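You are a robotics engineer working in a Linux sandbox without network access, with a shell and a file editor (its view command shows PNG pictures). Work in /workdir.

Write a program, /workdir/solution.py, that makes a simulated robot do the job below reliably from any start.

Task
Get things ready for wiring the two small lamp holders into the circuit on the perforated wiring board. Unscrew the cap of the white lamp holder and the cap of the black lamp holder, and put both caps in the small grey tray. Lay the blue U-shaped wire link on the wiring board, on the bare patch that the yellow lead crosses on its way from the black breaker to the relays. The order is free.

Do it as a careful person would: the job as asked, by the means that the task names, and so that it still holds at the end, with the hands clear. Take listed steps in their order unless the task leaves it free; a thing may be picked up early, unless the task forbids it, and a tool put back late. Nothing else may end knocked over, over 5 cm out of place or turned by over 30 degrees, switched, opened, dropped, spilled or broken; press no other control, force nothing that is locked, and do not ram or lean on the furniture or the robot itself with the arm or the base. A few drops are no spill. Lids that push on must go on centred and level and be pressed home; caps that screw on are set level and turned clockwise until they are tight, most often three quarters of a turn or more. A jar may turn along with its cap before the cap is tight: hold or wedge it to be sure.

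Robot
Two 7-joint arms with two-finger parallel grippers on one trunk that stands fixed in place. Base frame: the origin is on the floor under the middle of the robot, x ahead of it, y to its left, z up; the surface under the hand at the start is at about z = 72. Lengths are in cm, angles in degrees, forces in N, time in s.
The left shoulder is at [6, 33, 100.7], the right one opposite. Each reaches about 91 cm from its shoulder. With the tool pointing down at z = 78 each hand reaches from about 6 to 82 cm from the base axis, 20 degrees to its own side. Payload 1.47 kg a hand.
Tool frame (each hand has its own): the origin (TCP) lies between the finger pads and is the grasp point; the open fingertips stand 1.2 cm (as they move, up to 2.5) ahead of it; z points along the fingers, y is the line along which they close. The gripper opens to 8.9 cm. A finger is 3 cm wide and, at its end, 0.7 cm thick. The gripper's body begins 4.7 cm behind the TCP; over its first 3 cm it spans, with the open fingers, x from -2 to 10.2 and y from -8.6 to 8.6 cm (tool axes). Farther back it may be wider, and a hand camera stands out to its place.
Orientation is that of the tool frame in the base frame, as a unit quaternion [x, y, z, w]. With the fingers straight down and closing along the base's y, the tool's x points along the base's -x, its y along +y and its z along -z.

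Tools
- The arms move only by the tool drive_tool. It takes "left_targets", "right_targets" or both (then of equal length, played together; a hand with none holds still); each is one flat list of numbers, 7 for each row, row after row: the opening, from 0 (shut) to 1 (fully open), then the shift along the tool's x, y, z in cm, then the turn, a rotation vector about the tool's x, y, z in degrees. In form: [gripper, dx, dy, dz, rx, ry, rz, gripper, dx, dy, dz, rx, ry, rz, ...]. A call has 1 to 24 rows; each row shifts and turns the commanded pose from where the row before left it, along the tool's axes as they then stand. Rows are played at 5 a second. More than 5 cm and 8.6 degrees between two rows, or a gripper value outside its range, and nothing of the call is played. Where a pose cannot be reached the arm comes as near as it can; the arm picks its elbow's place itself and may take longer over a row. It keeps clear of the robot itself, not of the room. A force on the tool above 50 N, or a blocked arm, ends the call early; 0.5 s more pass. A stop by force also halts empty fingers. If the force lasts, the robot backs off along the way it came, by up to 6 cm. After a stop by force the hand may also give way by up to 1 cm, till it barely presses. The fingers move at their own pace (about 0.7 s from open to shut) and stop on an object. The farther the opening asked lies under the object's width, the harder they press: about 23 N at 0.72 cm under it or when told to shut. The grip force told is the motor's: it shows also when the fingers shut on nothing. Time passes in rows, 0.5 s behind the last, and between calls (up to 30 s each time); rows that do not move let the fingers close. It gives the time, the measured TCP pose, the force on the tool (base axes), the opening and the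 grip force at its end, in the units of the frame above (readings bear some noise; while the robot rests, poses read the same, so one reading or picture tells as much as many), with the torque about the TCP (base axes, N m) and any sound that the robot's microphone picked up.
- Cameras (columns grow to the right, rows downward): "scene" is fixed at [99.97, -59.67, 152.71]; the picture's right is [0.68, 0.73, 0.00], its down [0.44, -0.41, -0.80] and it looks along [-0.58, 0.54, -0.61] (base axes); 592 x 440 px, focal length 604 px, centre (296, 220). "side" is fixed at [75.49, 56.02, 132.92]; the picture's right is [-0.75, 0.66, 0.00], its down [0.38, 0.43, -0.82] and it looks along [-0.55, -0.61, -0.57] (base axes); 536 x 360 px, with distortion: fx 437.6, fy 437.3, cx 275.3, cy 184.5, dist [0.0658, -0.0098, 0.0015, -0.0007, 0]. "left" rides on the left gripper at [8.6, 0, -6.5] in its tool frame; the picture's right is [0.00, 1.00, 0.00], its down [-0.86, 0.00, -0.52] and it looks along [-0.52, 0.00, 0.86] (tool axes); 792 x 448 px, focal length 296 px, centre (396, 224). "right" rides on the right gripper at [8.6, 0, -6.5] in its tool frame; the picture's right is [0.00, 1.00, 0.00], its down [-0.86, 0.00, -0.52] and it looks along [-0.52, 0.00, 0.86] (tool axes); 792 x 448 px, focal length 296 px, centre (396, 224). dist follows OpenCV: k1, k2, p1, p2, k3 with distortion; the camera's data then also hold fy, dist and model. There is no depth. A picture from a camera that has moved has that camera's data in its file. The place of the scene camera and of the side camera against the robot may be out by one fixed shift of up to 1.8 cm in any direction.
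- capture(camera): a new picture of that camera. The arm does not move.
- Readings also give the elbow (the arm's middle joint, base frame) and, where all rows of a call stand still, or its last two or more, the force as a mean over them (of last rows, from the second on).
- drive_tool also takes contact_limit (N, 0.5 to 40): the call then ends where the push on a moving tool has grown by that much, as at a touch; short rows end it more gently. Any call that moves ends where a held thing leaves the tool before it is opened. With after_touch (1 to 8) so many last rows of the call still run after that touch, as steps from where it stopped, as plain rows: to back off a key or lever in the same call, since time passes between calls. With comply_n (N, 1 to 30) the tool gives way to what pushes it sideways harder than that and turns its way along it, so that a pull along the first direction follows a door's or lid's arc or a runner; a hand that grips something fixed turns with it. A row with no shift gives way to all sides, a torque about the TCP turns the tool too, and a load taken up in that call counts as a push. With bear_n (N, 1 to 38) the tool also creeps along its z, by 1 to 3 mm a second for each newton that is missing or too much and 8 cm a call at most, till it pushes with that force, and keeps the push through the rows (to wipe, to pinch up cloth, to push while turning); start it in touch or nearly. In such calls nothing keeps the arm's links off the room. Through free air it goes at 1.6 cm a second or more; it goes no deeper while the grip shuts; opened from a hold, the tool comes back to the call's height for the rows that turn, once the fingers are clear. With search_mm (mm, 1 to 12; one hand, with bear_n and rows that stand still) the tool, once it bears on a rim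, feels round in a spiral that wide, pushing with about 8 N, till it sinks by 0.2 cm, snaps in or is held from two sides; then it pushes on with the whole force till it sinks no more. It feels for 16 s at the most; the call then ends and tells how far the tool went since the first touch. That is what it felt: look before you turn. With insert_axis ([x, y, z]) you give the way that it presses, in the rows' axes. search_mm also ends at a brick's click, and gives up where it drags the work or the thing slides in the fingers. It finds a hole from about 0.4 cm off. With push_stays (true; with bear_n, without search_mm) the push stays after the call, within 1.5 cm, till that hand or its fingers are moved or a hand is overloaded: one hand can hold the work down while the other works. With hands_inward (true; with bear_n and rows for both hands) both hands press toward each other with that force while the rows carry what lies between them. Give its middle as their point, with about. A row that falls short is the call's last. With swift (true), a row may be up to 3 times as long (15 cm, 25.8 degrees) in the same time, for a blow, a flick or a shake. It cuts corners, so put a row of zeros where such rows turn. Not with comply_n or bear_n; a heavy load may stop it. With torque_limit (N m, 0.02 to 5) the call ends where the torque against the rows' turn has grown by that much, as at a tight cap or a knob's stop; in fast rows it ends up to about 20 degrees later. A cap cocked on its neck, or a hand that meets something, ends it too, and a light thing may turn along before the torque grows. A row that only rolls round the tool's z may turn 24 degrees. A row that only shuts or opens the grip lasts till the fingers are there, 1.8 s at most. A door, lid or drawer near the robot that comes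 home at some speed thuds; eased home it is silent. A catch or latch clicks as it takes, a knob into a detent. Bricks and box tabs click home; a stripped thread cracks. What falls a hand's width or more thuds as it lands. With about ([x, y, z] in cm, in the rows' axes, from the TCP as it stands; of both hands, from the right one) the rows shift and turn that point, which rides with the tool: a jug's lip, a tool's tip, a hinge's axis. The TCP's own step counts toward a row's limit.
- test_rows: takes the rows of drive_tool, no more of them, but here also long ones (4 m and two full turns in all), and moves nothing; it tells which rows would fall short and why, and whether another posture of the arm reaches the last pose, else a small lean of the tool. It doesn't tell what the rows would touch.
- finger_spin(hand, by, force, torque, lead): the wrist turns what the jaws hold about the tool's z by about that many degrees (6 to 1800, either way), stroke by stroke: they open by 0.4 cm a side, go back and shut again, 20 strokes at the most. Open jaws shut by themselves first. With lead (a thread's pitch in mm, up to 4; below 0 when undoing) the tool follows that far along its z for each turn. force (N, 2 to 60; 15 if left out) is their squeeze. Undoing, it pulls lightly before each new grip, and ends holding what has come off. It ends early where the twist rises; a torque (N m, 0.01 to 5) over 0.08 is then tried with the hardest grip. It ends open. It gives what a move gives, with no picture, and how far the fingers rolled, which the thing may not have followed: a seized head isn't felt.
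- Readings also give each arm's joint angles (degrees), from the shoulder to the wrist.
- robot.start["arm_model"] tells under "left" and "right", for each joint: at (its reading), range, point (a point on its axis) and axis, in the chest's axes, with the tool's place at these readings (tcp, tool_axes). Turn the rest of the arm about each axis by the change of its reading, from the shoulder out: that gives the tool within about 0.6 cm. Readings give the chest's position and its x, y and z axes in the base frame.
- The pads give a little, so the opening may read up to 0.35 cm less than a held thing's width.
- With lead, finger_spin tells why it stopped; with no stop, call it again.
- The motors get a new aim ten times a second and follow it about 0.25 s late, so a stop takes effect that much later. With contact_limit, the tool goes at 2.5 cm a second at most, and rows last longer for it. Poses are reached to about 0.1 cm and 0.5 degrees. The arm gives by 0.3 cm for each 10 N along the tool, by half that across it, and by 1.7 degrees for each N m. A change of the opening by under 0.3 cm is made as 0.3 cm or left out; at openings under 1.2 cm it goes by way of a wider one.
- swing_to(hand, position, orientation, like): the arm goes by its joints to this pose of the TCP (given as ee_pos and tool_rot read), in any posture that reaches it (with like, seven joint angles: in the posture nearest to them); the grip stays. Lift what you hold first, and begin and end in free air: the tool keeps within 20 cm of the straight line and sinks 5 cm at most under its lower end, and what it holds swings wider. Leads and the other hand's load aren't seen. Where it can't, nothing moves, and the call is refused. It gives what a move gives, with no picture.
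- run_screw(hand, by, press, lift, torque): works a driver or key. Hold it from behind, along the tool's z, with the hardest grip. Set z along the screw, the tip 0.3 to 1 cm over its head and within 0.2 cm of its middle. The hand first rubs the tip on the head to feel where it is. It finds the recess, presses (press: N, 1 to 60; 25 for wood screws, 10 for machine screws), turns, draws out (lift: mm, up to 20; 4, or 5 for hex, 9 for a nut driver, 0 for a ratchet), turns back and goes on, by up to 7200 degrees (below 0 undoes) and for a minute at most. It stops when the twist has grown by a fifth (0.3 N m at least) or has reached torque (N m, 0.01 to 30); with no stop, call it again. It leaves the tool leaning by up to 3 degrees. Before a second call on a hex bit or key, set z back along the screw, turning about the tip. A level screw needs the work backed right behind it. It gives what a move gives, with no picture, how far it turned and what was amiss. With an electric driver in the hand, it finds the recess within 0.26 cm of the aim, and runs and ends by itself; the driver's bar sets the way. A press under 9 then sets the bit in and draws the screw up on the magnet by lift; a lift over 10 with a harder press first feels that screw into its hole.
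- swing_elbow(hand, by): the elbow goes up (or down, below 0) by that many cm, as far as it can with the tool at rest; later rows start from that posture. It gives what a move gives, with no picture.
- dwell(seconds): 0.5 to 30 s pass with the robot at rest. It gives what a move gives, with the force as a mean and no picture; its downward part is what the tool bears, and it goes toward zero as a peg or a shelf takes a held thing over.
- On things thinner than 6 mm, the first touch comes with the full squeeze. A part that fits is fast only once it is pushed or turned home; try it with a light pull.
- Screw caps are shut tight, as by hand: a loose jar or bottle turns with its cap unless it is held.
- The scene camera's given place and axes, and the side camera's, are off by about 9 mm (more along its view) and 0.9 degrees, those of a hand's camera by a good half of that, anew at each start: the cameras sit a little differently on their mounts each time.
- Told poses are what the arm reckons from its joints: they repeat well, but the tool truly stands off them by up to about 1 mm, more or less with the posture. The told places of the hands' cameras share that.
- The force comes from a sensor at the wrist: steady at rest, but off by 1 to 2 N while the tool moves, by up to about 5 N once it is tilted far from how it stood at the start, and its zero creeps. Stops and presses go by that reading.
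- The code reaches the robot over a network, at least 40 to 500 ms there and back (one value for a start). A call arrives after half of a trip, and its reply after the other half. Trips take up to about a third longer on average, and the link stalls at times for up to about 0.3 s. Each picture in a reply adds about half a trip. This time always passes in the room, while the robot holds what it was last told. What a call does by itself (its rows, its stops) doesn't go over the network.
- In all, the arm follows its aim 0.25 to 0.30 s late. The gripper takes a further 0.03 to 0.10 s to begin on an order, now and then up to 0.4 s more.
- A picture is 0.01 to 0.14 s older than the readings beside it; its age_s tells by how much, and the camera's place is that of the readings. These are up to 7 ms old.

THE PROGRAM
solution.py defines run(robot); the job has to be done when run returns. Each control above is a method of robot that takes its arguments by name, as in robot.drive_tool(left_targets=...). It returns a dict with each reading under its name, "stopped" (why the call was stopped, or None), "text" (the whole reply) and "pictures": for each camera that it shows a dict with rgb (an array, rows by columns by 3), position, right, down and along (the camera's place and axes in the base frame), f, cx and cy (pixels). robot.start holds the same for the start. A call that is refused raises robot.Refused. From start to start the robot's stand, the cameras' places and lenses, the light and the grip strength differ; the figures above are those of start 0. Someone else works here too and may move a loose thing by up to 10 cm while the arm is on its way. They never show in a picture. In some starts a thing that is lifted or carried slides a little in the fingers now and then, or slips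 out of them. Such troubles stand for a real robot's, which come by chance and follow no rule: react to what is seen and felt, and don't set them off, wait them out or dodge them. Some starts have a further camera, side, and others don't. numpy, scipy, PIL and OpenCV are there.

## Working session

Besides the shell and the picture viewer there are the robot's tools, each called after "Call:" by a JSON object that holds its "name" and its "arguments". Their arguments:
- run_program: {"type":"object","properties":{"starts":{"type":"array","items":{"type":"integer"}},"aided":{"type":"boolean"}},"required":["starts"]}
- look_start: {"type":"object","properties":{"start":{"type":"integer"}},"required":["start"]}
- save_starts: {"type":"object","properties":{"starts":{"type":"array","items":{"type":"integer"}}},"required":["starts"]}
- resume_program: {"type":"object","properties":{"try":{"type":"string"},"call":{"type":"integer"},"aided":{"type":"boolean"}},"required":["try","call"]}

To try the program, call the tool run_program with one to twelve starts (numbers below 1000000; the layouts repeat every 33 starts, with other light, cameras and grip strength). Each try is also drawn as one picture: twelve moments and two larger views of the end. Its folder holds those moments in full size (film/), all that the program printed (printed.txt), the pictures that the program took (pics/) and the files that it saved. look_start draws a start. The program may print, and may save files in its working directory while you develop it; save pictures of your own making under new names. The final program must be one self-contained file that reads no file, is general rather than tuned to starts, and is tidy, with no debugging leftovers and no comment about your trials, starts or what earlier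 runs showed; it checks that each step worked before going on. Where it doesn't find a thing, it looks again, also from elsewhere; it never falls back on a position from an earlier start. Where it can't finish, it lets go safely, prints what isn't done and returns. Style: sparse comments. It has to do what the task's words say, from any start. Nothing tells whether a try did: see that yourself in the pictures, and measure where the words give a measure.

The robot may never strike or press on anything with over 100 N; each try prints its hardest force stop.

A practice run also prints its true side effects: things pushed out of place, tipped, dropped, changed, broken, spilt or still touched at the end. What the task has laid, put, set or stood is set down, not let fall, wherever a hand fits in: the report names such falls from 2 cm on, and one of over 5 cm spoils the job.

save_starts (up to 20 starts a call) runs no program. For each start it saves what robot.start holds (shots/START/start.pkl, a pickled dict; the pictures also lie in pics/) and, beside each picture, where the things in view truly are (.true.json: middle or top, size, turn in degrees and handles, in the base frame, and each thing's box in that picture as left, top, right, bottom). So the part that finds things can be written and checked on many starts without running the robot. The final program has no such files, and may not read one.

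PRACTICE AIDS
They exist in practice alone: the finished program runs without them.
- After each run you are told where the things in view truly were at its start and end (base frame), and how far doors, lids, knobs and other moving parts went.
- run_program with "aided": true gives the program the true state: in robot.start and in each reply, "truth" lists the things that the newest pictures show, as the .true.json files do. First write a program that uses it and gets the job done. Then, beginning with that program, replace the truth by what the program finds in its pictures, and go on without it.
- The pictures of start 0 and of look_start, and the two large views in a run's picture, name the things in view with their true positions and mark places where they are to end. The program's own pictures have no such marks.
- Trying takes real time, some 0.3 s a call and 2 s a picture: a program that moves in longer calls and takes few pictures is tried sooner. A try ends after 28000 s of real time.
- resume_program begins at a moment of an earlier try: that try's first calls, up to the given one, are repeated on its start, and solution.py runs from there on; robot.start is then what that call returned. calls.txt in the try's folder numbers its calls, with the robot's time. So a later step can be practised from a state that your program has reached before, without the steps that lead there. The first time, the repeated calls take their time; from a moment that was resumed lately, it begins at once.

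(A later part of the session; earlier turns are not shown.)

```bash
cd /workdir && cat src/hand.py src/job.py
```

```text
def upright(heading):
    c, s = direction(heading)
    return np.array([[c, s, 0], [s, -c, 0], [0, 0, -1]])


def clearance(obstacles, xy, tip_z, heading, opening):
    """Room between the obstacles and a downward hand, up to 1 cm."""
    half = opening / 2
    parts = ((0.2, 1.5, half + 0.65), (0.8, 1.7, half + 1.4), (2.8, 2.0, half + 2.3), (4.8, 2.0, half + 3.5),
             (6.5, 11.3, 5.6 + 0.72 * half))
    ahead, aside = turned(obstacles[:, :2] - xy, -heading).T
    room = 1.0
    for height, front, side in parts:
        gap = np.maximum.reduce([ahead - front, -ahead - min(front, 2.2), np.abs(aside) - side])
        room = gap[obstacles[:, 2] > tip_z + height].min(initial=room)
    return room


class Hand:
    def __init__(self, robot, side):
        self.robot, self.side = robot, side
        self.sign = 1 if side == "left" else -1
        self.shoulder = np.array([6.0, 33.0 * self.sign])
        self.opening = FULL_OPENING
        self.read(robot.start)
        self.camera_error = calibrate(robot.start["pictures"][side], self.pos, self.rot, self.width)

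    def read(self, reply):
        self.pos, self.force, self.joints = (
            np.array(reply[f"{self.side}_{key}"], float) for key in ("ee_pos", "contact_force", "joint angles"))
        self.rot = Rotation.from_quat(reply[self.side + "_tool_rot"]).as_matrix()
        self.heading = bearing(self.rot[:, 0])
        self.width = reply[self.side + "_gripper_width"]

    @property
    def holding(self):
        return self.opening == 0 and self.width > 0.5

    def look(self):
        view = View(self.robot.capture(camera=self.side)["pictures"][self.side], *self.camera_error @ self.rot.T)
        finger = np.array([(x, self.width / 2 + y, tip_reach(self.width) - back) for x in (-1.8, 1.8)
                           for back, outer in ((-0.15, 0.9), (1.0, 1.6), (3.3, 2.3), (4.8, 2.9)) for y in (-0.2, outer)])
        for side in (1, -1):
            view.hide(finger * [1, side, 1] @ self.rot.T + self.pos)
        if self.holding:
            view.hide(revolved((2, -3.3), (2, 0)) + self.pos)
        return view

    def drive(self, rows, **options):
        for first in range(0, len(rows), 24):
            flat = [float(v) for row in rows[first:first + 24] for v in (self.opening / FULL_OPENING, *row)]
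            reply = self.robot.drive_tool(**{self.side + "_targets": flat}, **options)
            self.read(reply)
            if reply["stopped"]:
                raise Setback(reply["stopped"])

    def swing(self, xy):
        return wrap(bearing(xy[:2] - self.shoulder) - bearing(self.pos[:2] - self.shoulder))

    def wrist_at(self, xy, heading):
        """About where the last joint would stand at that place and heading."""
        return wrap(self.joints[6] + self.sign * (heading - self.heading - self.swing(xy)))

    def turn_to(self, xy, heading):
        """The turn to that heading which keeps the last joint within its range."""
        return self.sign * (self.wrist_at(xy, heading) - self.joints[6]) + self.swing(xy)

    def move(self, pos, heading=None, step=4.0, **options):
        pos = np.array(pos, float)
        turn = 0.0 if heading is None else self.turn_to(pos, heading)
        count = int(max(np.linalg.norm(pos - self.pos) / step, abs(turn) / 7.5)) + 1
        rows, rot = [], self.rot
        for i in range(1, count + 1):
            new = upright(self.heading + turn * i / count)
            rows.append([*rot.T @ (pos - self.pos) / count, *Rotation.from_matrix(rot.T @ new).as_rotvec(degrees=True)])
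            rot = new
        self.drive(rows, **options)

    def to_height(self, z, **options):
        self.move([*self.pos[:2], z], **options)

    def travel(self, xy, z, heading=0.0):
        if apart(self.pos, xy) > 1.2 or abs(wrap(heading - self.heading)) > 20:
            if self.pos[2] < TRAVEL_Z - 1:
                self.to_height(TRAVEL_Z)
            self.move([*xy[:2], max(z, TRAVEL_Z)], heading)
        self.move([*xy[:2], z], heading)
        if np.linalg.norm(self.pos - [*xy[:2], z]) > 1.5:
            raise Setback(f"the {self.side} hand fell short")

    def park(self):
        self.travel(np.array([30.0, 38.0 * self.sign]), 103.0)

    def roll(self, angle, step=20):
        count = int(abs(angle) / step) + 1
        self.drive([[0, 0, 0, 0, 0, -angle / count]] * count)

    def grip(self, opening):
        self.opening = opening
        self.drive([[0] * 6] * 2)

    def grasp(self, narrowest, widest):
        self.grip(0)
        if not narrowest < self.width < widest:
            raise Setback(f"the fingers closed to {self.width} cm")

    def lower_to_touch(self, lowest):
        try:
            self.to_height(lowest, step=0.2, contact_limit=2.5)
        except Setback:
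            return
        raise Setback("nothing was felt under the hand")

    def press(self, push, zero):
        """Bears down with that force and takes out any sideways strain."""
        reach = self.pos[:2] - self.shoulder
        give = (np.linalg.norm(reach) / 205) ** 2
        for _ in range(5):
            force = self.force - zero
            missing = push - force[2]
            if abs(missing) < 2 and np.hypot(*force[:2]) < 1.5:
                break
            shift = np.array([*(0.05 * force[:2] - 0.025 * missing * direction(bearing(reach))), -give * missing])
            self.drive([[*self.rot.T @ shift / 3, 0, 0, 0]] * 3 + [[0] * 6])

    def let_go(self):
        """Sets down whatever is held, opens a little and draws back upwards."""
        if self.holding:
            self.lower_to_touch(DESK + 2)
        if self.opening == 0:
            self.grip(self.width + 1.0)
        if self.pos[2] < TRAVEL_Z - 1:
            self.to_height(TRAVEL_Z, step=3)


def unscrew(hand, again):
    """Turns the gripped cap by its boss and bears down meanwhile, so that the holder stays put on the desk."""
    xy = hand.pos[:2]
    hand.grip(5.0)
    for stroke in range(3):
        first = stroke == 0
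        hand.to_height(DESK + 8.3)
        hand.roll((-75 if first and again else -108) - hand.sign * hand.joints[6])
        hand.move([*xy, DESK + 8.2 + 0.1 * stroke])
        zero = hand.force
        hand.grasp(1.0, 2.8)
        hand.press(15, zero)
        if first and again:
            hand.roll(-35, step=10)  # a cap that has settled back has to enter its thread before it can leave it
        if first:
            hand.press(36 if again else 28, zero)
            hand.roll(30, step=5)
        for _ in range(5):
            hand.press(22, zero)
            hand.roll(42, step=10)
        hand.press(1, zero)
        hand.grip(5.0)
    hand.move([*xy, ON_HOLDER_Z], step=1, contact_limit=5)
    hand.grasp(*CAP_WIDTHS)


class Job:
    def __init__(self, robot):
        self.robot = robot
        self.hands = [Hand(robot, side) for side in ("left", "right")]
        self.known = {}  # where each thing was last seen or held; a cap is listed once it has been lifted
        self.turned = set()

    def hand_for(self, *places):
        hand, other = sorted(self.hands, key=lambda h: max(apart(h.shoulder, place) for place in places))
        other.park()
        return hand

    def floor(self, xy):
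        for name, half, top in (("board", BOARD_HALF, BOARD_TOP), ("tray", TRAY_HALF, TRAY_FLOOR)):
            if name in self.known and within(xy, self.known[name], half):
                return DESK + top
        return DESK

    def obstacles(self, but):
        shapes = {"tray": TRAY_WALLS, "board": BOARD_PARTS}
        for colour in COLOURS:
            shapes[f"{colour} holder"] = BODY + [0, 0, 0.6] if f"{colour} cap" in self.known else HOLDER
            shapes[f"{colour} cap"] = CAP + [0, 0, 1]
        return np.vstack([placed(shapes[name], pose) for name, pose in self.known.items()
                          if name in shapes and name != but])

    def candidates(self, view, name):
        """Fits for the named thing, and the score that one of them has to reach."""
        if name == "tray":
            return find_box(view, TRAY), 0.8
        if name == "board":
            return find_board(view), 0.7
        if name == "blue link":
            return find_link(view, self.floor), 0.7
        colour, kind = name.split()
        if kind == "holder":
            fits = find_holder(view, colour)
        else:
            fits = find_round(view, colour, CAP, (self.known[name][:2], (15, 15)))
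        if f"{colour} cap" in self.known:  # a loose cap and its holder look alike, so their places tell them apart
            fits = [fit for fit in fits if (apart(fit[1], self.known[f"{colour} holder"]) < 2.5) == (kind == "holder")]
        return [fit for fit in fits if self.floor(fit[1]) == DESK], 0.66

    def sight(self, view, name):
        fits, least = self.candidates(view, name)
        SIGHT(name, fits, least)
        return self.note(name, fits, least)

    def note(self, name, fits, least):
        score, pose = max(fits, key=lambda fit: fit[0], default=(0, None))
        if score >= least:
            self.known[name] = pose
        return score >= least

    def survey(self, spot, wanted):
        hand = self.hand_for(spot)
        hand.opening = FULL_OPENING
        hand.travel((spot[0] + 2, spot[1]), SURVEY_Z)
        view = hand.look()
        return {name: self.sight(view, name) for name in dict.fromkeys([*STANDING, wanted])}[wanted]

    def search(self, name):
        """Whether the thing was seen from right above. Looks first where it was last."""
        for spot in [self.known[name], *LOOKOUTS] if name in self.known else LOOKOUTS:
            for _ in range(2):
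                if not self.survey(spot, name):
                    break
                if apart(self.known[name], spot) < 5:
                    return True
                spot = self.known[name]
        return False

    def find(self, name):
        if not self.search(name):
            raise Setback(f"the {name} is not in sight")

    def best_grasp(self, hand, name, options):
        """Of (offset, turn, opening, drawback) about the thing, the one with room for the hand."""
        pose, obstacles = self.known[name], self.obstacles(name)
        tip_z = DESK + 4.3 if name.endswith("holder") else self.floor(pose)
        rated = []
        for offset, turn, opening, drawback in options:
            xy, heading = beside(pose, offset), pose[2] + turn
            room = clearance(obstacles, xy, tip_z, heading, opening)
            wrist = abs(hand.wrist_at(xy, heading))
            rated.append((room - drawback - 0.0005 * wrist - (wrist > 160), xy, heading, opening))
        return max(rated, key=lambda option: option[0])[1:]

    def hover(self, hand, name, options):
        """Ends just above the thing, once a close look has shown it under the hand."""
        settled = False
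        for _ in range(5):
            aim = self.known[name]
            xy, heading, hand.opening = self.best_grasp(hand, name, options)
            hand.travel(xy, self.floor(aim) + 10, heading)
            if settled:
                return
            if not self.sight(hand.look(), name):
                break
            settled = apart(aim, self.known[name]) < 1 and abs(wrap(aim[2] - self.known[name][2])) < 15
        raise Setback(f"the {name} is no longer where it was")

    def carry(self, hand, name, xy, heading, **options):
        """Takes the held thing there, rising no more than the things on the way call for."""
        obstacles = self.obstacles(name)
        path = np.linspace([*hand.pos[:2], hand.heading], [*xy, hand.heading + hand.turn_to(xy, heading)], 40)
        hang = 4.2 if name.endswith("cap") else 3.3  # with room for it to slide in the fingers
        z = max(hand.pos[2], DESK + TRAY[:, 2].max() + hang)
        while z < TRAVEL_Z and min(clearance(obstacles, p[:2], z - hang, p[2], hand.width) for p in path) < 0.4:
            z += 0.25
        try:
            hand.to_height(z, step=1)
            hand.move([*xy, z], heading, step=2, **options)
        finally:
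            self.known[name] = np.r_[hand.pos[:2], 0]

    def pick_up_cap(self, cap):
        hand = self.hand_for(self.known[cap], self.known["tray"])
        self.hover(hand, cap, CAP_GRASPS)
        hand.to_height(DESK + 2.9, step=2, contact_limit=5)
        hand.grasp(2.3, CAP_WIDTHS[1])
        return hand

    def take_off_cap(self, colour):
        cap, holder = f"{colour} cap", f"{colour} holder"
        self.find(holder)
        hand = self.hand_for(self.known[holder], self.known["tray"])
        self.hover(hand, holder, CAP_GRASPS)
        first = self.known[holder]
        hand.roll(-160 if hand.sign * hand.joints[6] > 0 else 160)  # opposite looks cancel the camera's error
        if not self.sight(hand.look(), holder) or apart(first, self.known[holder]) > 1.5:
            raise Setback(f"the {holder} is no longer where it was")
        hand.move([*(first + self.known[holder])[:2] / 2, ON_HOLDER_Z], step=2, contact_limit=5)
        hand.grasp(*CAP_WIDTHS)
        again = colour in self.turned
        self.turned.add(colour)
        unscrew(hand, again)
        stand = self.known[holder] = self.known[cap] = np.r_[hand.pos[:2], 0]
        away = bearing(stand - self.known["tray"])
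        hand.to_height(ON_HOLDER_Z + 1, step=0.4)
        hand.move([*stand[:2] - 4 * direction(away), ON_HOLDER_Z + 1], away, step=1.5)
        if not body_at(hand.look(), colour, np.r_[stand[:2], away]):
            del self.known[cap]
            hand.move([*stand[:2], ON_HOLDER_Z + 1], step=1.5)
            raise Setback(f"the {holder} came up with its cap")
        return hand

    def cap_to_tray(self, colour):
        """True if the cap is seen in the tray; otherwise makes one attempt to put it there."""
        cap = f"{colour} cap"
        self.find("tray")
        hand = self.hand_for(self.known["tray"])
        hand.travel(self.known["tray"][:2] - (2, 0), TRAVEL_Z)
        view = hand.look()
        self.sight(view, "tray")
        if cap in self.known:
            SIGHT(cap, find_cap_in_tray(view, colour, self.known["tray"]), 0.55, 'in tray')
        if cap in self.known and self.note(cap, find_cap_in_tray(view, colour, self.known["tray"]), 0.55):
            return True
        others = [pose for name, pose in self.known.items() if name.endswith("cap") and name != cap]
        spot = free_spot(view, self.known["tray"], others)
        hand = self.pick_up_cap(cap) if cap in self.known and self.search(cap) else self.take_off_cap(colour)
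        for _ in range(3):
            tray = self.known["tray"]
            self.carry(hand, cap, tray[:2] + 2.5 * direction(wrap(tray[2], 180)), wrap(tray[2], 180))
            if not self.sight(hand.look(), "tray"):
                low = hand.pos[2]
                hand.to_height(SURVEY_Z)
                self.sight(hand.look(), "tray")
                hand.to_height(low, contact_limit=5)
            elif apart(tray, self.known["tray"]) < 2:
                break
        else:
            raise Setback("the tray is not under the hand")
        tray = self.known["tray"]
        self.carry(hand, cap, beside(tray, spot), wrap(tray[2], 180))
        hand.let_go()
        return False

    def link_to_board(self):
        """True if the link is seen on the bare patch; otherwise makes one attempt to lay it there."""
        name = "blue link"
        self.find("board")
        self.find(name)
        link, board = self.known[name], self.known["board"]
        if within(beside(link, grid((0, 0), (1.6, 0.8), 1.6)), board, PATCH_HALF, PATCH_CENTRE):
            return True
        hand = self.hand_for(link, beside(board, PATCH_CENTRE))
        self.hover(hand, name, LINK_GRASPS)
        link = self.known[name]
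        hand.to_height(self.floor(link) + 3.6, step=2, contact_limit=5)
        hand.lower_to_touch(DESK + 1.5)
        hand.grasp(0.8, 3.8)
        # on the side of the patch that the lead leaves free, entered from the board's edge
        ahead = (link[:2] - hand.pos[:2]) @ direction(hand.heading)
        goal = np.array([4.1 + 0.3 * hand.width, 7.5 - 0.5 * ahead])
        if apart(link, beside(board, goal)) > 12:
            self.carry(hand, name, beside(board, goal + [0, 9.5]), board[2] + 90)
        self.carry(hand, name, beside(board, goal), board[2] + 90, contact_limit=5)
        hand.let_go()
        return False

    def attempt(self, step, *arguments):
        try:
            for hand in self.hands:
                hand.let_go()
            return step(*arguments)
        except (Setback, self.robot.Refused) as trouble:
            print("Setback:", trouble)
            return False

    def stand_clear(self):
        for hand in self.hands:
            hand.park()
        return True


def run(robot):
    job = Job(robot)
    steps = {"the blue link on the wiring board": (job.link_to_board,),
             "the black cap in the tray": (job.cap_to_tray, "black"),
             "the white cap in the tray": (job.cap_to_tray, "white"),
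             "the hands clear": (job.stand_clear,)}
    for _ in range(2):  # the second round checks that everything still holds
        undone = [goal for goal, step in steps.items() if not any(job.attempt(*step) for _ in range(5))]
    print("Not done: " + "; ".join(undone) if undone else "Done.")
```

```bash
cd /workdir && for f in dev/dbg.sh dev/spy.py dev/data.py dev/w8.py dev/mkdrop.py dev/stat.py; do echo "=== $f"; cat $f; done; ls; ls runs 2>/dev/null | tail
```

```text
=== dev/dbg.sh
#!/bin/bash
cd /workdir; cat src/base.py src/view.py src/find.py src/hand.py src/job.py "$@" dev/spy.py > solution.py
=== dev/spy.py

import pickle
_LOG=open('log.txt','w')
SPY=None
def LOG(*a):
    print(*a,file=_LOG,flush=True)
TRUE={'tray':'grey link tray','board':'free corner of the practice board','blue link':'blue wire link','black holder':'black lamp holder','white holder':'white lamp holder','black cap':'black holder cap','white cap':'white holder cap'}
def SIGHT(name,fits,least,tag=''):
    fits=sorted(fits,key=lambda f:-f[0]);t=SPY.T.get(TRUE[name]);c=None
    if t:
        c=np.array(t.get('centre',t.get('top')))[:2]
        if name=='board': c=c-turned((2.5,7),t['yaw']+90)
    good=[f for f in fits if c is not None and apart(f[1],c)<1.5];bad=[f for f in fits if c is None or apart(f[1],c)>=1.5]
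    LOG('SIGHT',SPY.n,'|',name,tag,'|',round(float(good[0][0]),2) if good else 0,round(float(bad[0][0]),2) if bad else 0,least,'|',np.round(good[0][1][:2]-c,2) if good else '', np.round(bad[0][1],1) if bad else '')
class Spy:
    def __init__(s,robot):
        s._r=robot; s.start=robot.start; s.Refused=robot.Refused; s.T={}; s.n=0; s.last=robot.start; s.shots=[]; s.note(robot.start,'start')
    def note(s,o,name):
        if 'left_ee_pos' in o: s.last=o
        for t in o.get('truth') or []:
            k=t['name']; c=t.get('centre',t.get('top'))
            if k in s.T and c is not None:
                p=s.T[k]; d=np.array(c)-p.get('centre',p.get('top'))
                held=min(np.linalg.norm(np.array(s.last[h+'_ee_pos'])-c)+(0 if s.last[h+'_grip_force']>8 and s.last[h+'_gripper_width']>0.5 else 99) for h in('left','right'))<8
                if np.linalg.norm(d)>0.7 and not held:
                    m=f"MOVED call {s.n} {k} {p.get('centre',p.get('top'))}->{c} yaw {p.get('yaw')}->{t.get('yaw')} tilt {t.get('tilt')} L {s.last['left_ee_pos']} R {s.last['right_ee_pos']}"
                    print(m);LOG(m)
            s.T[k]=t
        if o.get('stopped'): LOG('STOP',s.n,o['stopped'][:90])
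        if name=='capture':
            pickle.dump(dict(T=dict(s.T),seen=o.get('truth'),pictures=o['pictures'],last={k:v for k,v in s.last.items() if k not in('pictures','truth','arm_model')}),open(f'cap{s.n:03d}.pkl','wb'))
        return o
    def __getattr__(s,name):
        def call(**k):
            s.n+=1
            o=s.note(getattr(s._r,name)(**k),name)
            if name=='drive_tool':
                h='left' if 'left_targets' in k else 'right'
                LOG('  ',s.n,h,o[h+'_ee_pos'],'hd',round(bearing(Rotation.from_quat(o[h+'_tool_rot']).as_matrix()[:,0])),'w',o[h+'_gripper_width'],'F',o[h+'_contact_force'],'Tz',o[h+'_wrist_torque'][2],'j7',o[h+'_joint angles'][6],*[f"{k[0]}{k.split()[-1][0]} {s.T[k]['centre']} y{s.T[k]['yaw']} t{s.T[k].get('tilt')}" for k in('black lamp holder','black holder cap','white lamp holder','white holder cap') if k in s.T and apart(s.T[k]['centre'],o[h+'_ee_pos'])<3 and o[h+'_ee_pos'][2]<83])
            return o
        return call
_run=run
def run(robot):
    global SPY
    np.set_printoptions(precision=2,suppress=True,linewidth=200)
    SPY=Spy(robot)
    _run(SPY)
    for k in('black lamp holder','white lamp holder','black holder cap','white holder cap','blue wire link','grey link tray','free corner of the practice board'):
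        t=SPY.T.get(k)
        if t: LOG('END',k,t.get('centre',t.get('top')),t.get('yaw'),t.get('tilt'))
_unscrew=unscrew
def unscrew(hand,again):
    for k in('black lamp holder','white lamp holder'):
        if k in SPY.T and apart(SPY.T[k]['centre'],hand.pos)<2: LOG('AXIS',k,hand.side,hand.pos[:2]-SPY.T[k]['centre'][:2])
    _unscrew(hand,again)
=== dev/data.py
import sys,pickle,glob,os,time,json,warnings
warnings.simplefilter('ignore')
sys.path.insert(0,'/workdir/dev');from mont import mont
def LOG(*a): pass
def SIGHT(*a): pass
for f in ('base','view','find','hand','job'): exec(open(f'/workdir/src/{f}.py').read())
np.set_printoptions(precision=2,suppress=True,linewidth=200)
_cal={}
def cal(run,h):
    if (run,h) not in _cal:
        s=int(run.split('start')[1]);f=f'/workdir/shots/{s}/start.pkl'
        if os.path.exists(f):
            d=pickle.load(open(f,'rb'))
            _cal[run,h]=calibrate(d['pictures'][h],np.array(d[h+'_ee_pos']),Rotation.from_quat(d[h+'_tool_rot']).as_matrix(),d[h+'_gripper_width'])
        else:
            L=[l for l in open(f'/workdir/runs/{run}/log.txt') if l.startswith('calibration')][h=='right']
            _cal[run,h]=np.array(L.split('[')[1].strip(' ]\n').split(),float).reshape(2,3)@upright(180)
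    return _cal[run,h]
def load(run,n):
    o=pickle.load(open(f'/workdir/runs/{run}/cap{n:03d}.pkl','rb'));h=list(o['pictures'])[0]
    hand=Hand.__new__(Hand);hand.side=h;hand.read(o['last']);hand.opening=0 if o['last'][h+'_grip_force']>8 else 5
    hand.camera_error=cal(run,h);hand.robot=type('R',(),{'capture':lambda s,camera:o})()
    v=hand.look();v.bgr=o['pictures'][h]['rgb'][...,::-1].copy();v.T=o['T'];v.hand=hand;v.n=n;v.run=run
    return v
def sights(run,key):
    return [int(l.split()[1]) for l in open(f'/workdir/runs/{run}/log.txt') if l.startswith('SIGHT') and key in l]
def caps(run): return sorted(int(os.path.basename(f)[3:-4]) for f in glob.glob(f'/workdir/runs/{run}/cap*.pkl'))
def rect(v,z,x0,x1,y0,y1,S):
    X,Y=np.meshgrid(np.arange(x0*S,x1*S)/S,np.arange(y0*S,y1*S)/S,indexing='ij')
    m=v.project(np.stack([X,Y,X*0+z],-1)).astype(np.float32)
    return cv2.remap(v.bgr,m[...,0],m[...,1],cv2.INTER_CUBIC)
=== dev/w8.py
exec(open('/workdir/dev/w6.py').read().split("if __name__")[0])
CUPS = {"black": revolved((1.72, 0), (1.72, 1.8), (1.5, 2.0)),
        "white": revolved((1.72, 0), (1.68, 0.6), (1.5, 1.2), (1.15, 1.75), (0.7, 2.05))}
BOSS = revolved((0.68, 2.0), (0.68, 2.7))
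RESTS = {colour: [(0, 0)] + [(tilt, yaw) for tilt in (90, shoulder) for yaw in range(0, 360, 20)]
         for colour, shoulder in (("black", 138), ("white", 122))}
def cap_outline(view, colour, rest, place):
    turn = Rotation.from_euler("yz", rest, degrees=True)
    cup, boss = (turn.apply(part - [0, 0, 1.35]) for part in (CUPS[colour], BOSS))
    place = place - [0, 0, min(cup[:, 2].min(), boss[:, 2].min())]
    parts = outline(view, cup + place, 44), outline(view, boss + place, 18)
    free = [((rim[:, None] - other) * out).sum(2).max(1) > 0 for (rim, _), (other, out) in zip(parts, parts[::-1])]
    return np.concatenate(parts, 1)[:, np.concatenate(free)]
SOFT=0.2
def fit_cap(view, colour, place, half, step):
    field, mask = view.cue(colour) if not hasattr(view,'_c'+colour) else getattr(view,'_c'+colour)
    setattr(view,'_c'+colour,(field,mask))
    spots = block(place[:2], (half, half), place[2] + 1.5, step)
    shifts = (view.project(spots) - view.project(spots.mean(0)))[:, None]
    gap = max(1.3, 0.7 * step * view.focal / np.linalg.norm(view.pos - place))
    fits = []
    for rest in RESTS[colour]:
        rim, out = cap_outline(view, colour, rest, place)
        edge = sample(field, rim + shifts - gap * out) - sample(field, rim + shifts + gap * out)
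        edge = np.tanh(np.nan_to_num(edge) / SOFT)
        inside = np.nan_to_num(sample(mask, 0.6 * rim + 0.4 * rim.mean(0) + shifts)).mean(1)
        score = np.maximum(edge, -0.6 * edge).mean(1) * ramp(inside, 0.1, 0.5)
        fits.append((score.max(), *spots[score.argmax(), :2]))
    return np.array(fits)
def draw(v,colour,rest,place):
    rim,out=cap_outline(v,colour,rest,np.array(place));b=v.bgr;v.bgr=b.copy()
    im=crop(v,np.array(place)+[0,0,1.5]);v.bgr=b
    c=np.array(place)+[0,0,1.5];p=v.project(c);r=3.6*v.focal/np.linalg.norm(v.pos-c)
    for q in (rim-p)*150/r+150: cv2.circle(im,tuple(np.int32(q)),1,(0,0,255),-1)
    return im
def floor_of(v,c):
    t=v.T['grey link tray'];return DESK+TRAY_FLOOR*within(np.array(c),np.r_[t['centre'][:2],t['yaw']],TRAY_HALF)
if __name__=='__main__':
  ims=[]
  for run,col,ns in [('018_start1','white',(1307,1303)),('018_start2','white',(1561,1603)),('018_start3','white',(1124,1180)),('018_start4','white',(1702,1744)),('018_start2','black',(703,243)),('018_start3','black',(779,918)),('018_start4','black',(397,1702)),('018_start5','black',(300,)),('018_start5','white',(300,))]:
    for n in ns:
        v=load(run,n);t=v.T[col+' holder cap'];c=t['centre'];z=floor_of(v,c);t0=time.time()
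        f=fit_cap(v,col,np.r_[c[:2],z],1.2,0.1);k=f[:,0].argmax()
        im=draw(v,col,RESTS[col][k],[*f[k,1:],z]);cv2.putText(im,f"{RESTS[col][k]} s{f[k,0]:.2f} up{f[0,0]:.2f} true t{t['tilt']}",(2,14),0,0.5,(0,255,255),1);ims.append(im)
  print(time.time()-t0);mont(ims,'viz/a.png',4,1.0)
=== dev/mkdrop.py
import pickle,sys
# start: {thing: distance carried before the drop | 'skip'}
plan=eval(sys.argv[1])
keys={}
for s in plan:
    d=pickle.load(open(f'/workdir/shots/{s}/start.pkl','rb'));keys[tuple(d['left_ee_pos'])+tuple(d['right_ee_pos'])]=plan[s]
open('/workdir/dev/drop.py','w').write(f'''

PLANS={keys!r}
_S=dict(plan=None,gone=0.0,lifted=False)
def _plan():
    if _S['plan'] is None:
        k=np.r_[SPY.start['left_ee_pos'],SPY.start['right_ee_pos']]
        _S['plan']=dict(PLANS[min(PLANS,key=lambda p:np.abs(k-p).sum())]);print('PLAN',_S['plan'])
    return _S['plan']
def _thing(hand):
    names=dict(black='black holder cap',white='white holder cap',link='blue wire link')
    return min(names,key=lambda k:np.linalg.norm(hand.pos-SPY.T[names[k]]['centre']) if names[k] in SPY.T else 99)
_move=Hand.move
def move(self,pos,heading=None,step=4.0,**o):
    if not self.holding: _S['gone']=0.0
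    else:
        t=_thing(self);d=_plan().get(t);far=apart(pos,self.pos)
        if isinstance(d,(int,float)) and far>0.3:
            if _S['gone']+far>d:
                f=(d-_S['gone'])/far;del _plan()[t]
                _move(self,self.pos+(np.array(pos)-self.pos)*f,None if heading is None else self.heading+self.turn_to(np.array(pos),heading)*f,step)
                self.grip(self.width+0.7);self.grip(0);print('DROPPED',t,'at',self.pos,'->',SPY.T[dict(black='black holder cap',white='white holder cap',link='blue wire link')[t]])
                raise Setback('harness drop')
            _S['gone']+=far
    _move(self,pos,heading,step,**o)
Hand.move=move
_u=unscrew
def unscrew(hand,again):
    t=_thing(hand)
    if _plan().get(t)=='skip':
        del _plan()[t];print('SKIPPED',t);return
    _u(hand,again)
''')
=== dev/stat.py
import sys,glob,numpy as np,re
from collections import defaultdict
S=defaultdict(list)
for pat in sys.argv[1:]:
  for d in sorted(glob.glob(f'/workdir/runs/{pat}_start*'),key=lambda d:int(d.split('start')[1])):
    L=open(d+'/log.txt').read().splitlines();E={}
    for l in L:
        if l.startswith('SIGHT'):
            _,name,sc,rest=l.split('|');S[name.strip()].append([float(x) for x in sc.split()])
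        if l.startswith('END'):
            m=re.match(r'END (.*) \[(.*)\] (\S+) (\S+)',l);E[m[1]]=(np.array(eval(m[2])),m[3],m[4])
    t=E['grey link tray'][0];g=E['free corner of the practice board'][0];f=lambda k,o:f"{np.round(E[k][0]-o*[1,1,0],1)}t{E[k][2]}" if k in E else None
    tz=[abs(float(l.split('Tz')[1].split()[0])) for l in L if 'Tz' in l]
    print(d.split('/')[-1],'B',f('black holder cap',t),'W',f('white holder cap',t),'link',f('blue wire link',g),'yaws',E['black lamp holder'][1],E['white lamp holder'][1],'body',[round(float(l.split()[2]),2) for l in L if l.startswith('BODY')],'Tz',max(tz),open(d+'/printed.txt').read().strip().splitlines()[-1][:40])
for k,a in S.items():
    a=np.array(a);g=a[a[:,0]>0,0];print(f'{k:22s} n{len(a)} thr {a[0,2]} true pct',np.percentile(g,[0,5,25,50]).round(2) if len(g) else None,'zero',(a[:,0]==0).sum(),'false top',np.sort(a[:,1])[-3:],'false wins',((a[:,1]>=a[:,2])&(a[:,1]>a[:,0])).sum())
dev
old
pics
runs
shots
solution.py
src
start0
viz
017_start17
017_start21
017_start22
017_start23
018_start1
018_start2
018_start3
018_start4
018_start5
018_start6
```

View /workdir/start0/pics/000_scene.png

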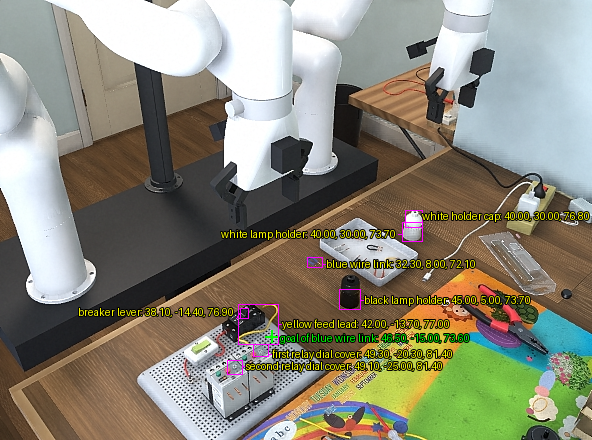

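```bash
cd /workdir && cat dev/w6.py dev/mont.py; for s in 1 2 3 4 5 6; do echo "-- $s"; grep -h -E "DROPPED|PLAN|SKIP" runs/018_start$s/printed.txt | cut -c1-260; done; ls runs/018_start2 | head -20; sed -n 1,5p runs/018_start2/calls.txt | cut -c1-200
```

```text
exec(open('/workdir/dev/data.py').read())
def crop(v,c,half=3.6,size=300):
    p=v.project(np.array(c,float));r=half*v.focal/np.linalg.norm(v.pos-c)
    M=np.array([[size/(2*r),0,size/2-p[0]*size/(2*r)],[0,size/(2*r),size/2-p[1]*size/(2*r)]])
    return cv2.warpAffine(v.bgr,M,(size,size),flags=cv2.INTER_CUBIC)
if __name__=='__main__':
  ims=[]
  for run,col in [('018_start1','white'),('018_start2','white'),('018_start3','white'),('018_start4','white'),('018_start2','black'),('018_start3','black'),('018_start4','black'),('018_start5','black')]:
    best=[]
    for n in caps(run):
        o=pickle.load(open(f'runs/{run}/cap{n:03d}.pkl','rb'));t=o['T'].get(col+' holder cap')
        if t and t['tilt']>60:
            p=list(o['pictures'].values())[0];d=np.array(t['centre'])-p['position']
            if d@p['along']/np.linalg.norm(d)>0.75: best.append((round(np.linalg.norm(d)),n))
    best=sorted({d:n for d,n in best}.items())
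    for d,n in (best[0],best[min(1,len(best)-1)]):
        v=load(run,n);t=v.T[col+' holder cap'];im=crop(v,t['centre'])
        cv2.putText(im,f"{run[4:]} #{n} d{d} y{t['yaw']:.0f} t{t['tilt']} h{v.hand.heading:.0f}",(2,14),0,0.48,(0,255,255),1);ims.append(im)
  mont(ims,'viz/a.png',4,1.0)
import cv2,numpy as np,sys
def mont(files,out,cols=2,scale=1.0,crop=None):
    ims=[]
    for f in files:
        im=cv2.imread(f) if isinstance(f,str) else f
        if crop: im=im[crop[1]:crop[3],crop[0]:crop[2]]
        im=cv2.resize(im,None,fx=scale,fy=scale,interpolation=cv2.INTER_CUBIC if scale>1 else cv2.INTER_AREA)
        ims.append(im)
    h=max(i.shape[0] for i in ims);w=max(i.shape[1] for i in ims)
    rows=(len(ims)+cols-1)//cols
    M=np.zeros((rows*h,cols*w,3),np.uint8)
    for k,i in enumerate(ims):
        r,c=divmod(k,cols);M[r*h:r*h+i.shape[0],c*w:c*w+i.shape[1]]=i
    cv2.imwrite(out,M)
if __name__=='__main__':
    out=sys.argv[1];cols=int(sys.argv[2]);scale=float(sys.argv[3])
    mont(sys.argv[4:],out,cols,scale)
-- 1
PLAN {'black': 0, 'white': 0, 'link': 8}
DROPPED link at [38.34 -6.85 77.46] -> {'name': 'blue wire link', 'centre': [39.2, -6.3, 72.1], 'size': [3.3, 1.6, 0.3], 'yaw': 35.0, 'tilt': 0, 'foot_top_z': [72.0, 72.3]}
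DROPPED black at [44.93 -4.89 79.92] -> {'name': 'black holder cap', 'centre': [45.3, -4.5, 76.9], 'size': [3.5, 3.3, 2.7], 'yaw': -147.0, 'tilt': 4, 'foot_top_z': [75.4, 78.4]}
DROPPED white at [40.11 19.8  80.11] -> {'name': 'white holder cap', 'centre': [40.2, 19.9, 77.1], 'size': [3.5, 3.3, 2.7], 'yaw': -171.0, 'tilt': 0, 'foot_top_z': [75.8, 78.5]}
-- 2
PLAN {'black': 2, 'white': 2, 'link': 18}
DROPPED black at [44.08  1.83 79.66] -> {'name': 'black holder cap', 'centre': [44.1, 2.2, 76.7], 'size': [3.5, 3.3, 2.7], 'yaw': 152.0, 'tilt': 11, 'foot_top_z': [74.9, 78.4]}
DROPPED white at [39.55 23.07 79.64] -> {'name': 'white holder cap', 'centre': [38.2, 20.9, 73.7], 'size': [3.5, 3.3, 2.7], 'yaw': -155.0, 'tilt': 90, 'foot_top_z': [71.5, 75.8]}
-- 3
PLAN {'black': 3.9, 'white': 3.9, 'link': 24}
DROPPED black at [43.21  8.3  79.68] -> {'name': 'black holder cap', 'centre': [48.4, 9.1, 73.4], 'size': [3.5, 3.3, 2.7], 'yaw': 150.0, 'tilt': 138, 'foot_top_z': [71.3, 75.6]}
DROPPED white at [39.48 26.1  79.61] -> {'name': 'white holder cap', 'centre': [45.8, 26.1, 73.7], 'size': [3.5, 3.3, 2.7], 'yaw': -56.0, 'tilt': 90, 'foot_top_z': [71.3, 76.0]}
-- 4
PLAN {'black': 7, 'white': 6, 'link': 27}
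DROPPED link at [ 48.69 -20.78  77.51] -> {'name': 'blue wire link', 'centre': [48.7, -20.5, 73.7], 'size': [3.3, 1.6, 0.3], 'yaw': 90.0, 'tilt': 0, 'foot_top_z': [73.6, 73.9]}
DROPPED black at [42.43  1.48 79.67] -> {'name': 'black holder cap', 'centre': [44.6, 0.0, 73.7], 'size': [3.5, 3.3, 2.7], 'yaw': -81.0, 'tilt': 90, 'foot_top_z': [71.3, 76.0]}
DROPPED white at [39.61 14.   79.58] -> {'name': 'white holder cap', 'centre': [39.3, 16.8, 73.3], 'size': [3.5, 3.3, 2.7], 'yaw': -163.0, 'tilt': 122, 'foot_top_z': [71.1, 75.4]}
-- 5
PLAN {'black': 11, 'white': 10}
DROPPED black at [41.45 10.38 79.7 ] -> {'name': 'black holder cap', 'centre': [42.0, 10.3, 73.8], 'size': [3.5, 3.3, 2.7], 'yaw': 34.0, 'tilt': 138, 'foot_top_z': [71.2, 76.4]}
DROPPED white at [40.4  15.15 79.87] -> {'name': 'white holder cap', 'centre': [41.4, 15.5, 73.9], 'size': [3.5, 3.3, 2.7], 'yaw': 118.0, 'tilt': 6, 'foot_top_z': [72.3, 75.5]}
-- 6
PLAN {'black': 'skip', 'white': 'skip'}
SKIPPED black
SKIPPED white
calls.txt
cap006.pkl
cap011.pkl
cap015.pkl
cap020.pkl
cap024.pkl
cap029.pkl
cap041.pkl
cap045.pkl
cap049.pkl
cap054.pkl
cap058.pkl
cap062.pkl
cap067.pkl
cap071.pkl
cap075.pkl
cap080.pkl
cap084.pkl
cap088.pkl
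cap094.pkl
1 5.8 s drive_tool
2 6.9 s drive_tool
3 12.6 s drive_tool
4 13.7 s drive_tool
5 14.9 s drive_tool
```

```bash
cd /workdir && for s in 1 2 3 4 5 6; do echo "-- $s"; grep -h -E "Setback" runs/018_start$s/printed.txt | cut -c1-90 | sed 's/[0-9.]\+ cm/X cm/' | sort | uniq -c; done; grep -h "SIGHT" runs/018_start[2345]/log.txt | grep holder | awk -F'|' '{split($3,a," "); print $2, int(a[1]*10)/10}' | sort | uniq -c
```

```text
-- 1
      3 Setback: harness drop
      1 Setback: stopped in row 11 (left hand): the held thing left the tool; the commanded pose i
      1 Setback: the black holder came up with its cap
      8 Setback: the white holder is not in sight
-- 2
      2 Setback: harness drop
      1 Setback: stopped in row 2 (right hand): the held thing left the tool; the commanded pose i
      1 Setback: stopped in row 8 (right hand): the held thing left the tool; the commanded pose i
      4 Setback: the black cap is no longer where it was
      5 Setback: the black holder is not in sight
      4 Setback: the blue link is no longer where it was
      9 Setback: the white holder is not in sight
-- 3
      2 Setback: harness drop
      1 Setback: stopped in row 4 (right hand): the held thing left the tool; the commanded pose i
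      1 Setback: stopped in row 9 (right hand): the held thing left the tool; the commanded pose i
      9 Setback: the black cap is no longer where it was
      9 Setback: the white holder is not in sight
-- 4
      3 Setback: harness drop
      1 Setback: the black cap is no longer where it was
      8 Setback: the black holder is not in sight
      9 Setback: the white holder is not in sight
-- 5
      2 Setback: harness drop
-- 6
      1 Setback: the black holder came up with its cap
      1 Setback: the white holder came up with its cap
    148  black holder   0
      3  black holder   0.1
     22  black holder   0.2
    123  black holder   0.3
    239  black holder   0.4
    165  black holder   0.5
     52  black holder   0.6
      7  black holder   0.7
     42  black holder   0.8
      7  black holder   0.9
    160  white holder   0
      5  white holder   0.1
    162  white holder   0.2
    168  white holder   0.3
    126  white holder   0.4
     92  white holder   0.5
      5  white holder   0.6
     17  white holder   0.7
     10  white holder   0.8
     30  white holder   0.9
     33  white holder   1
```

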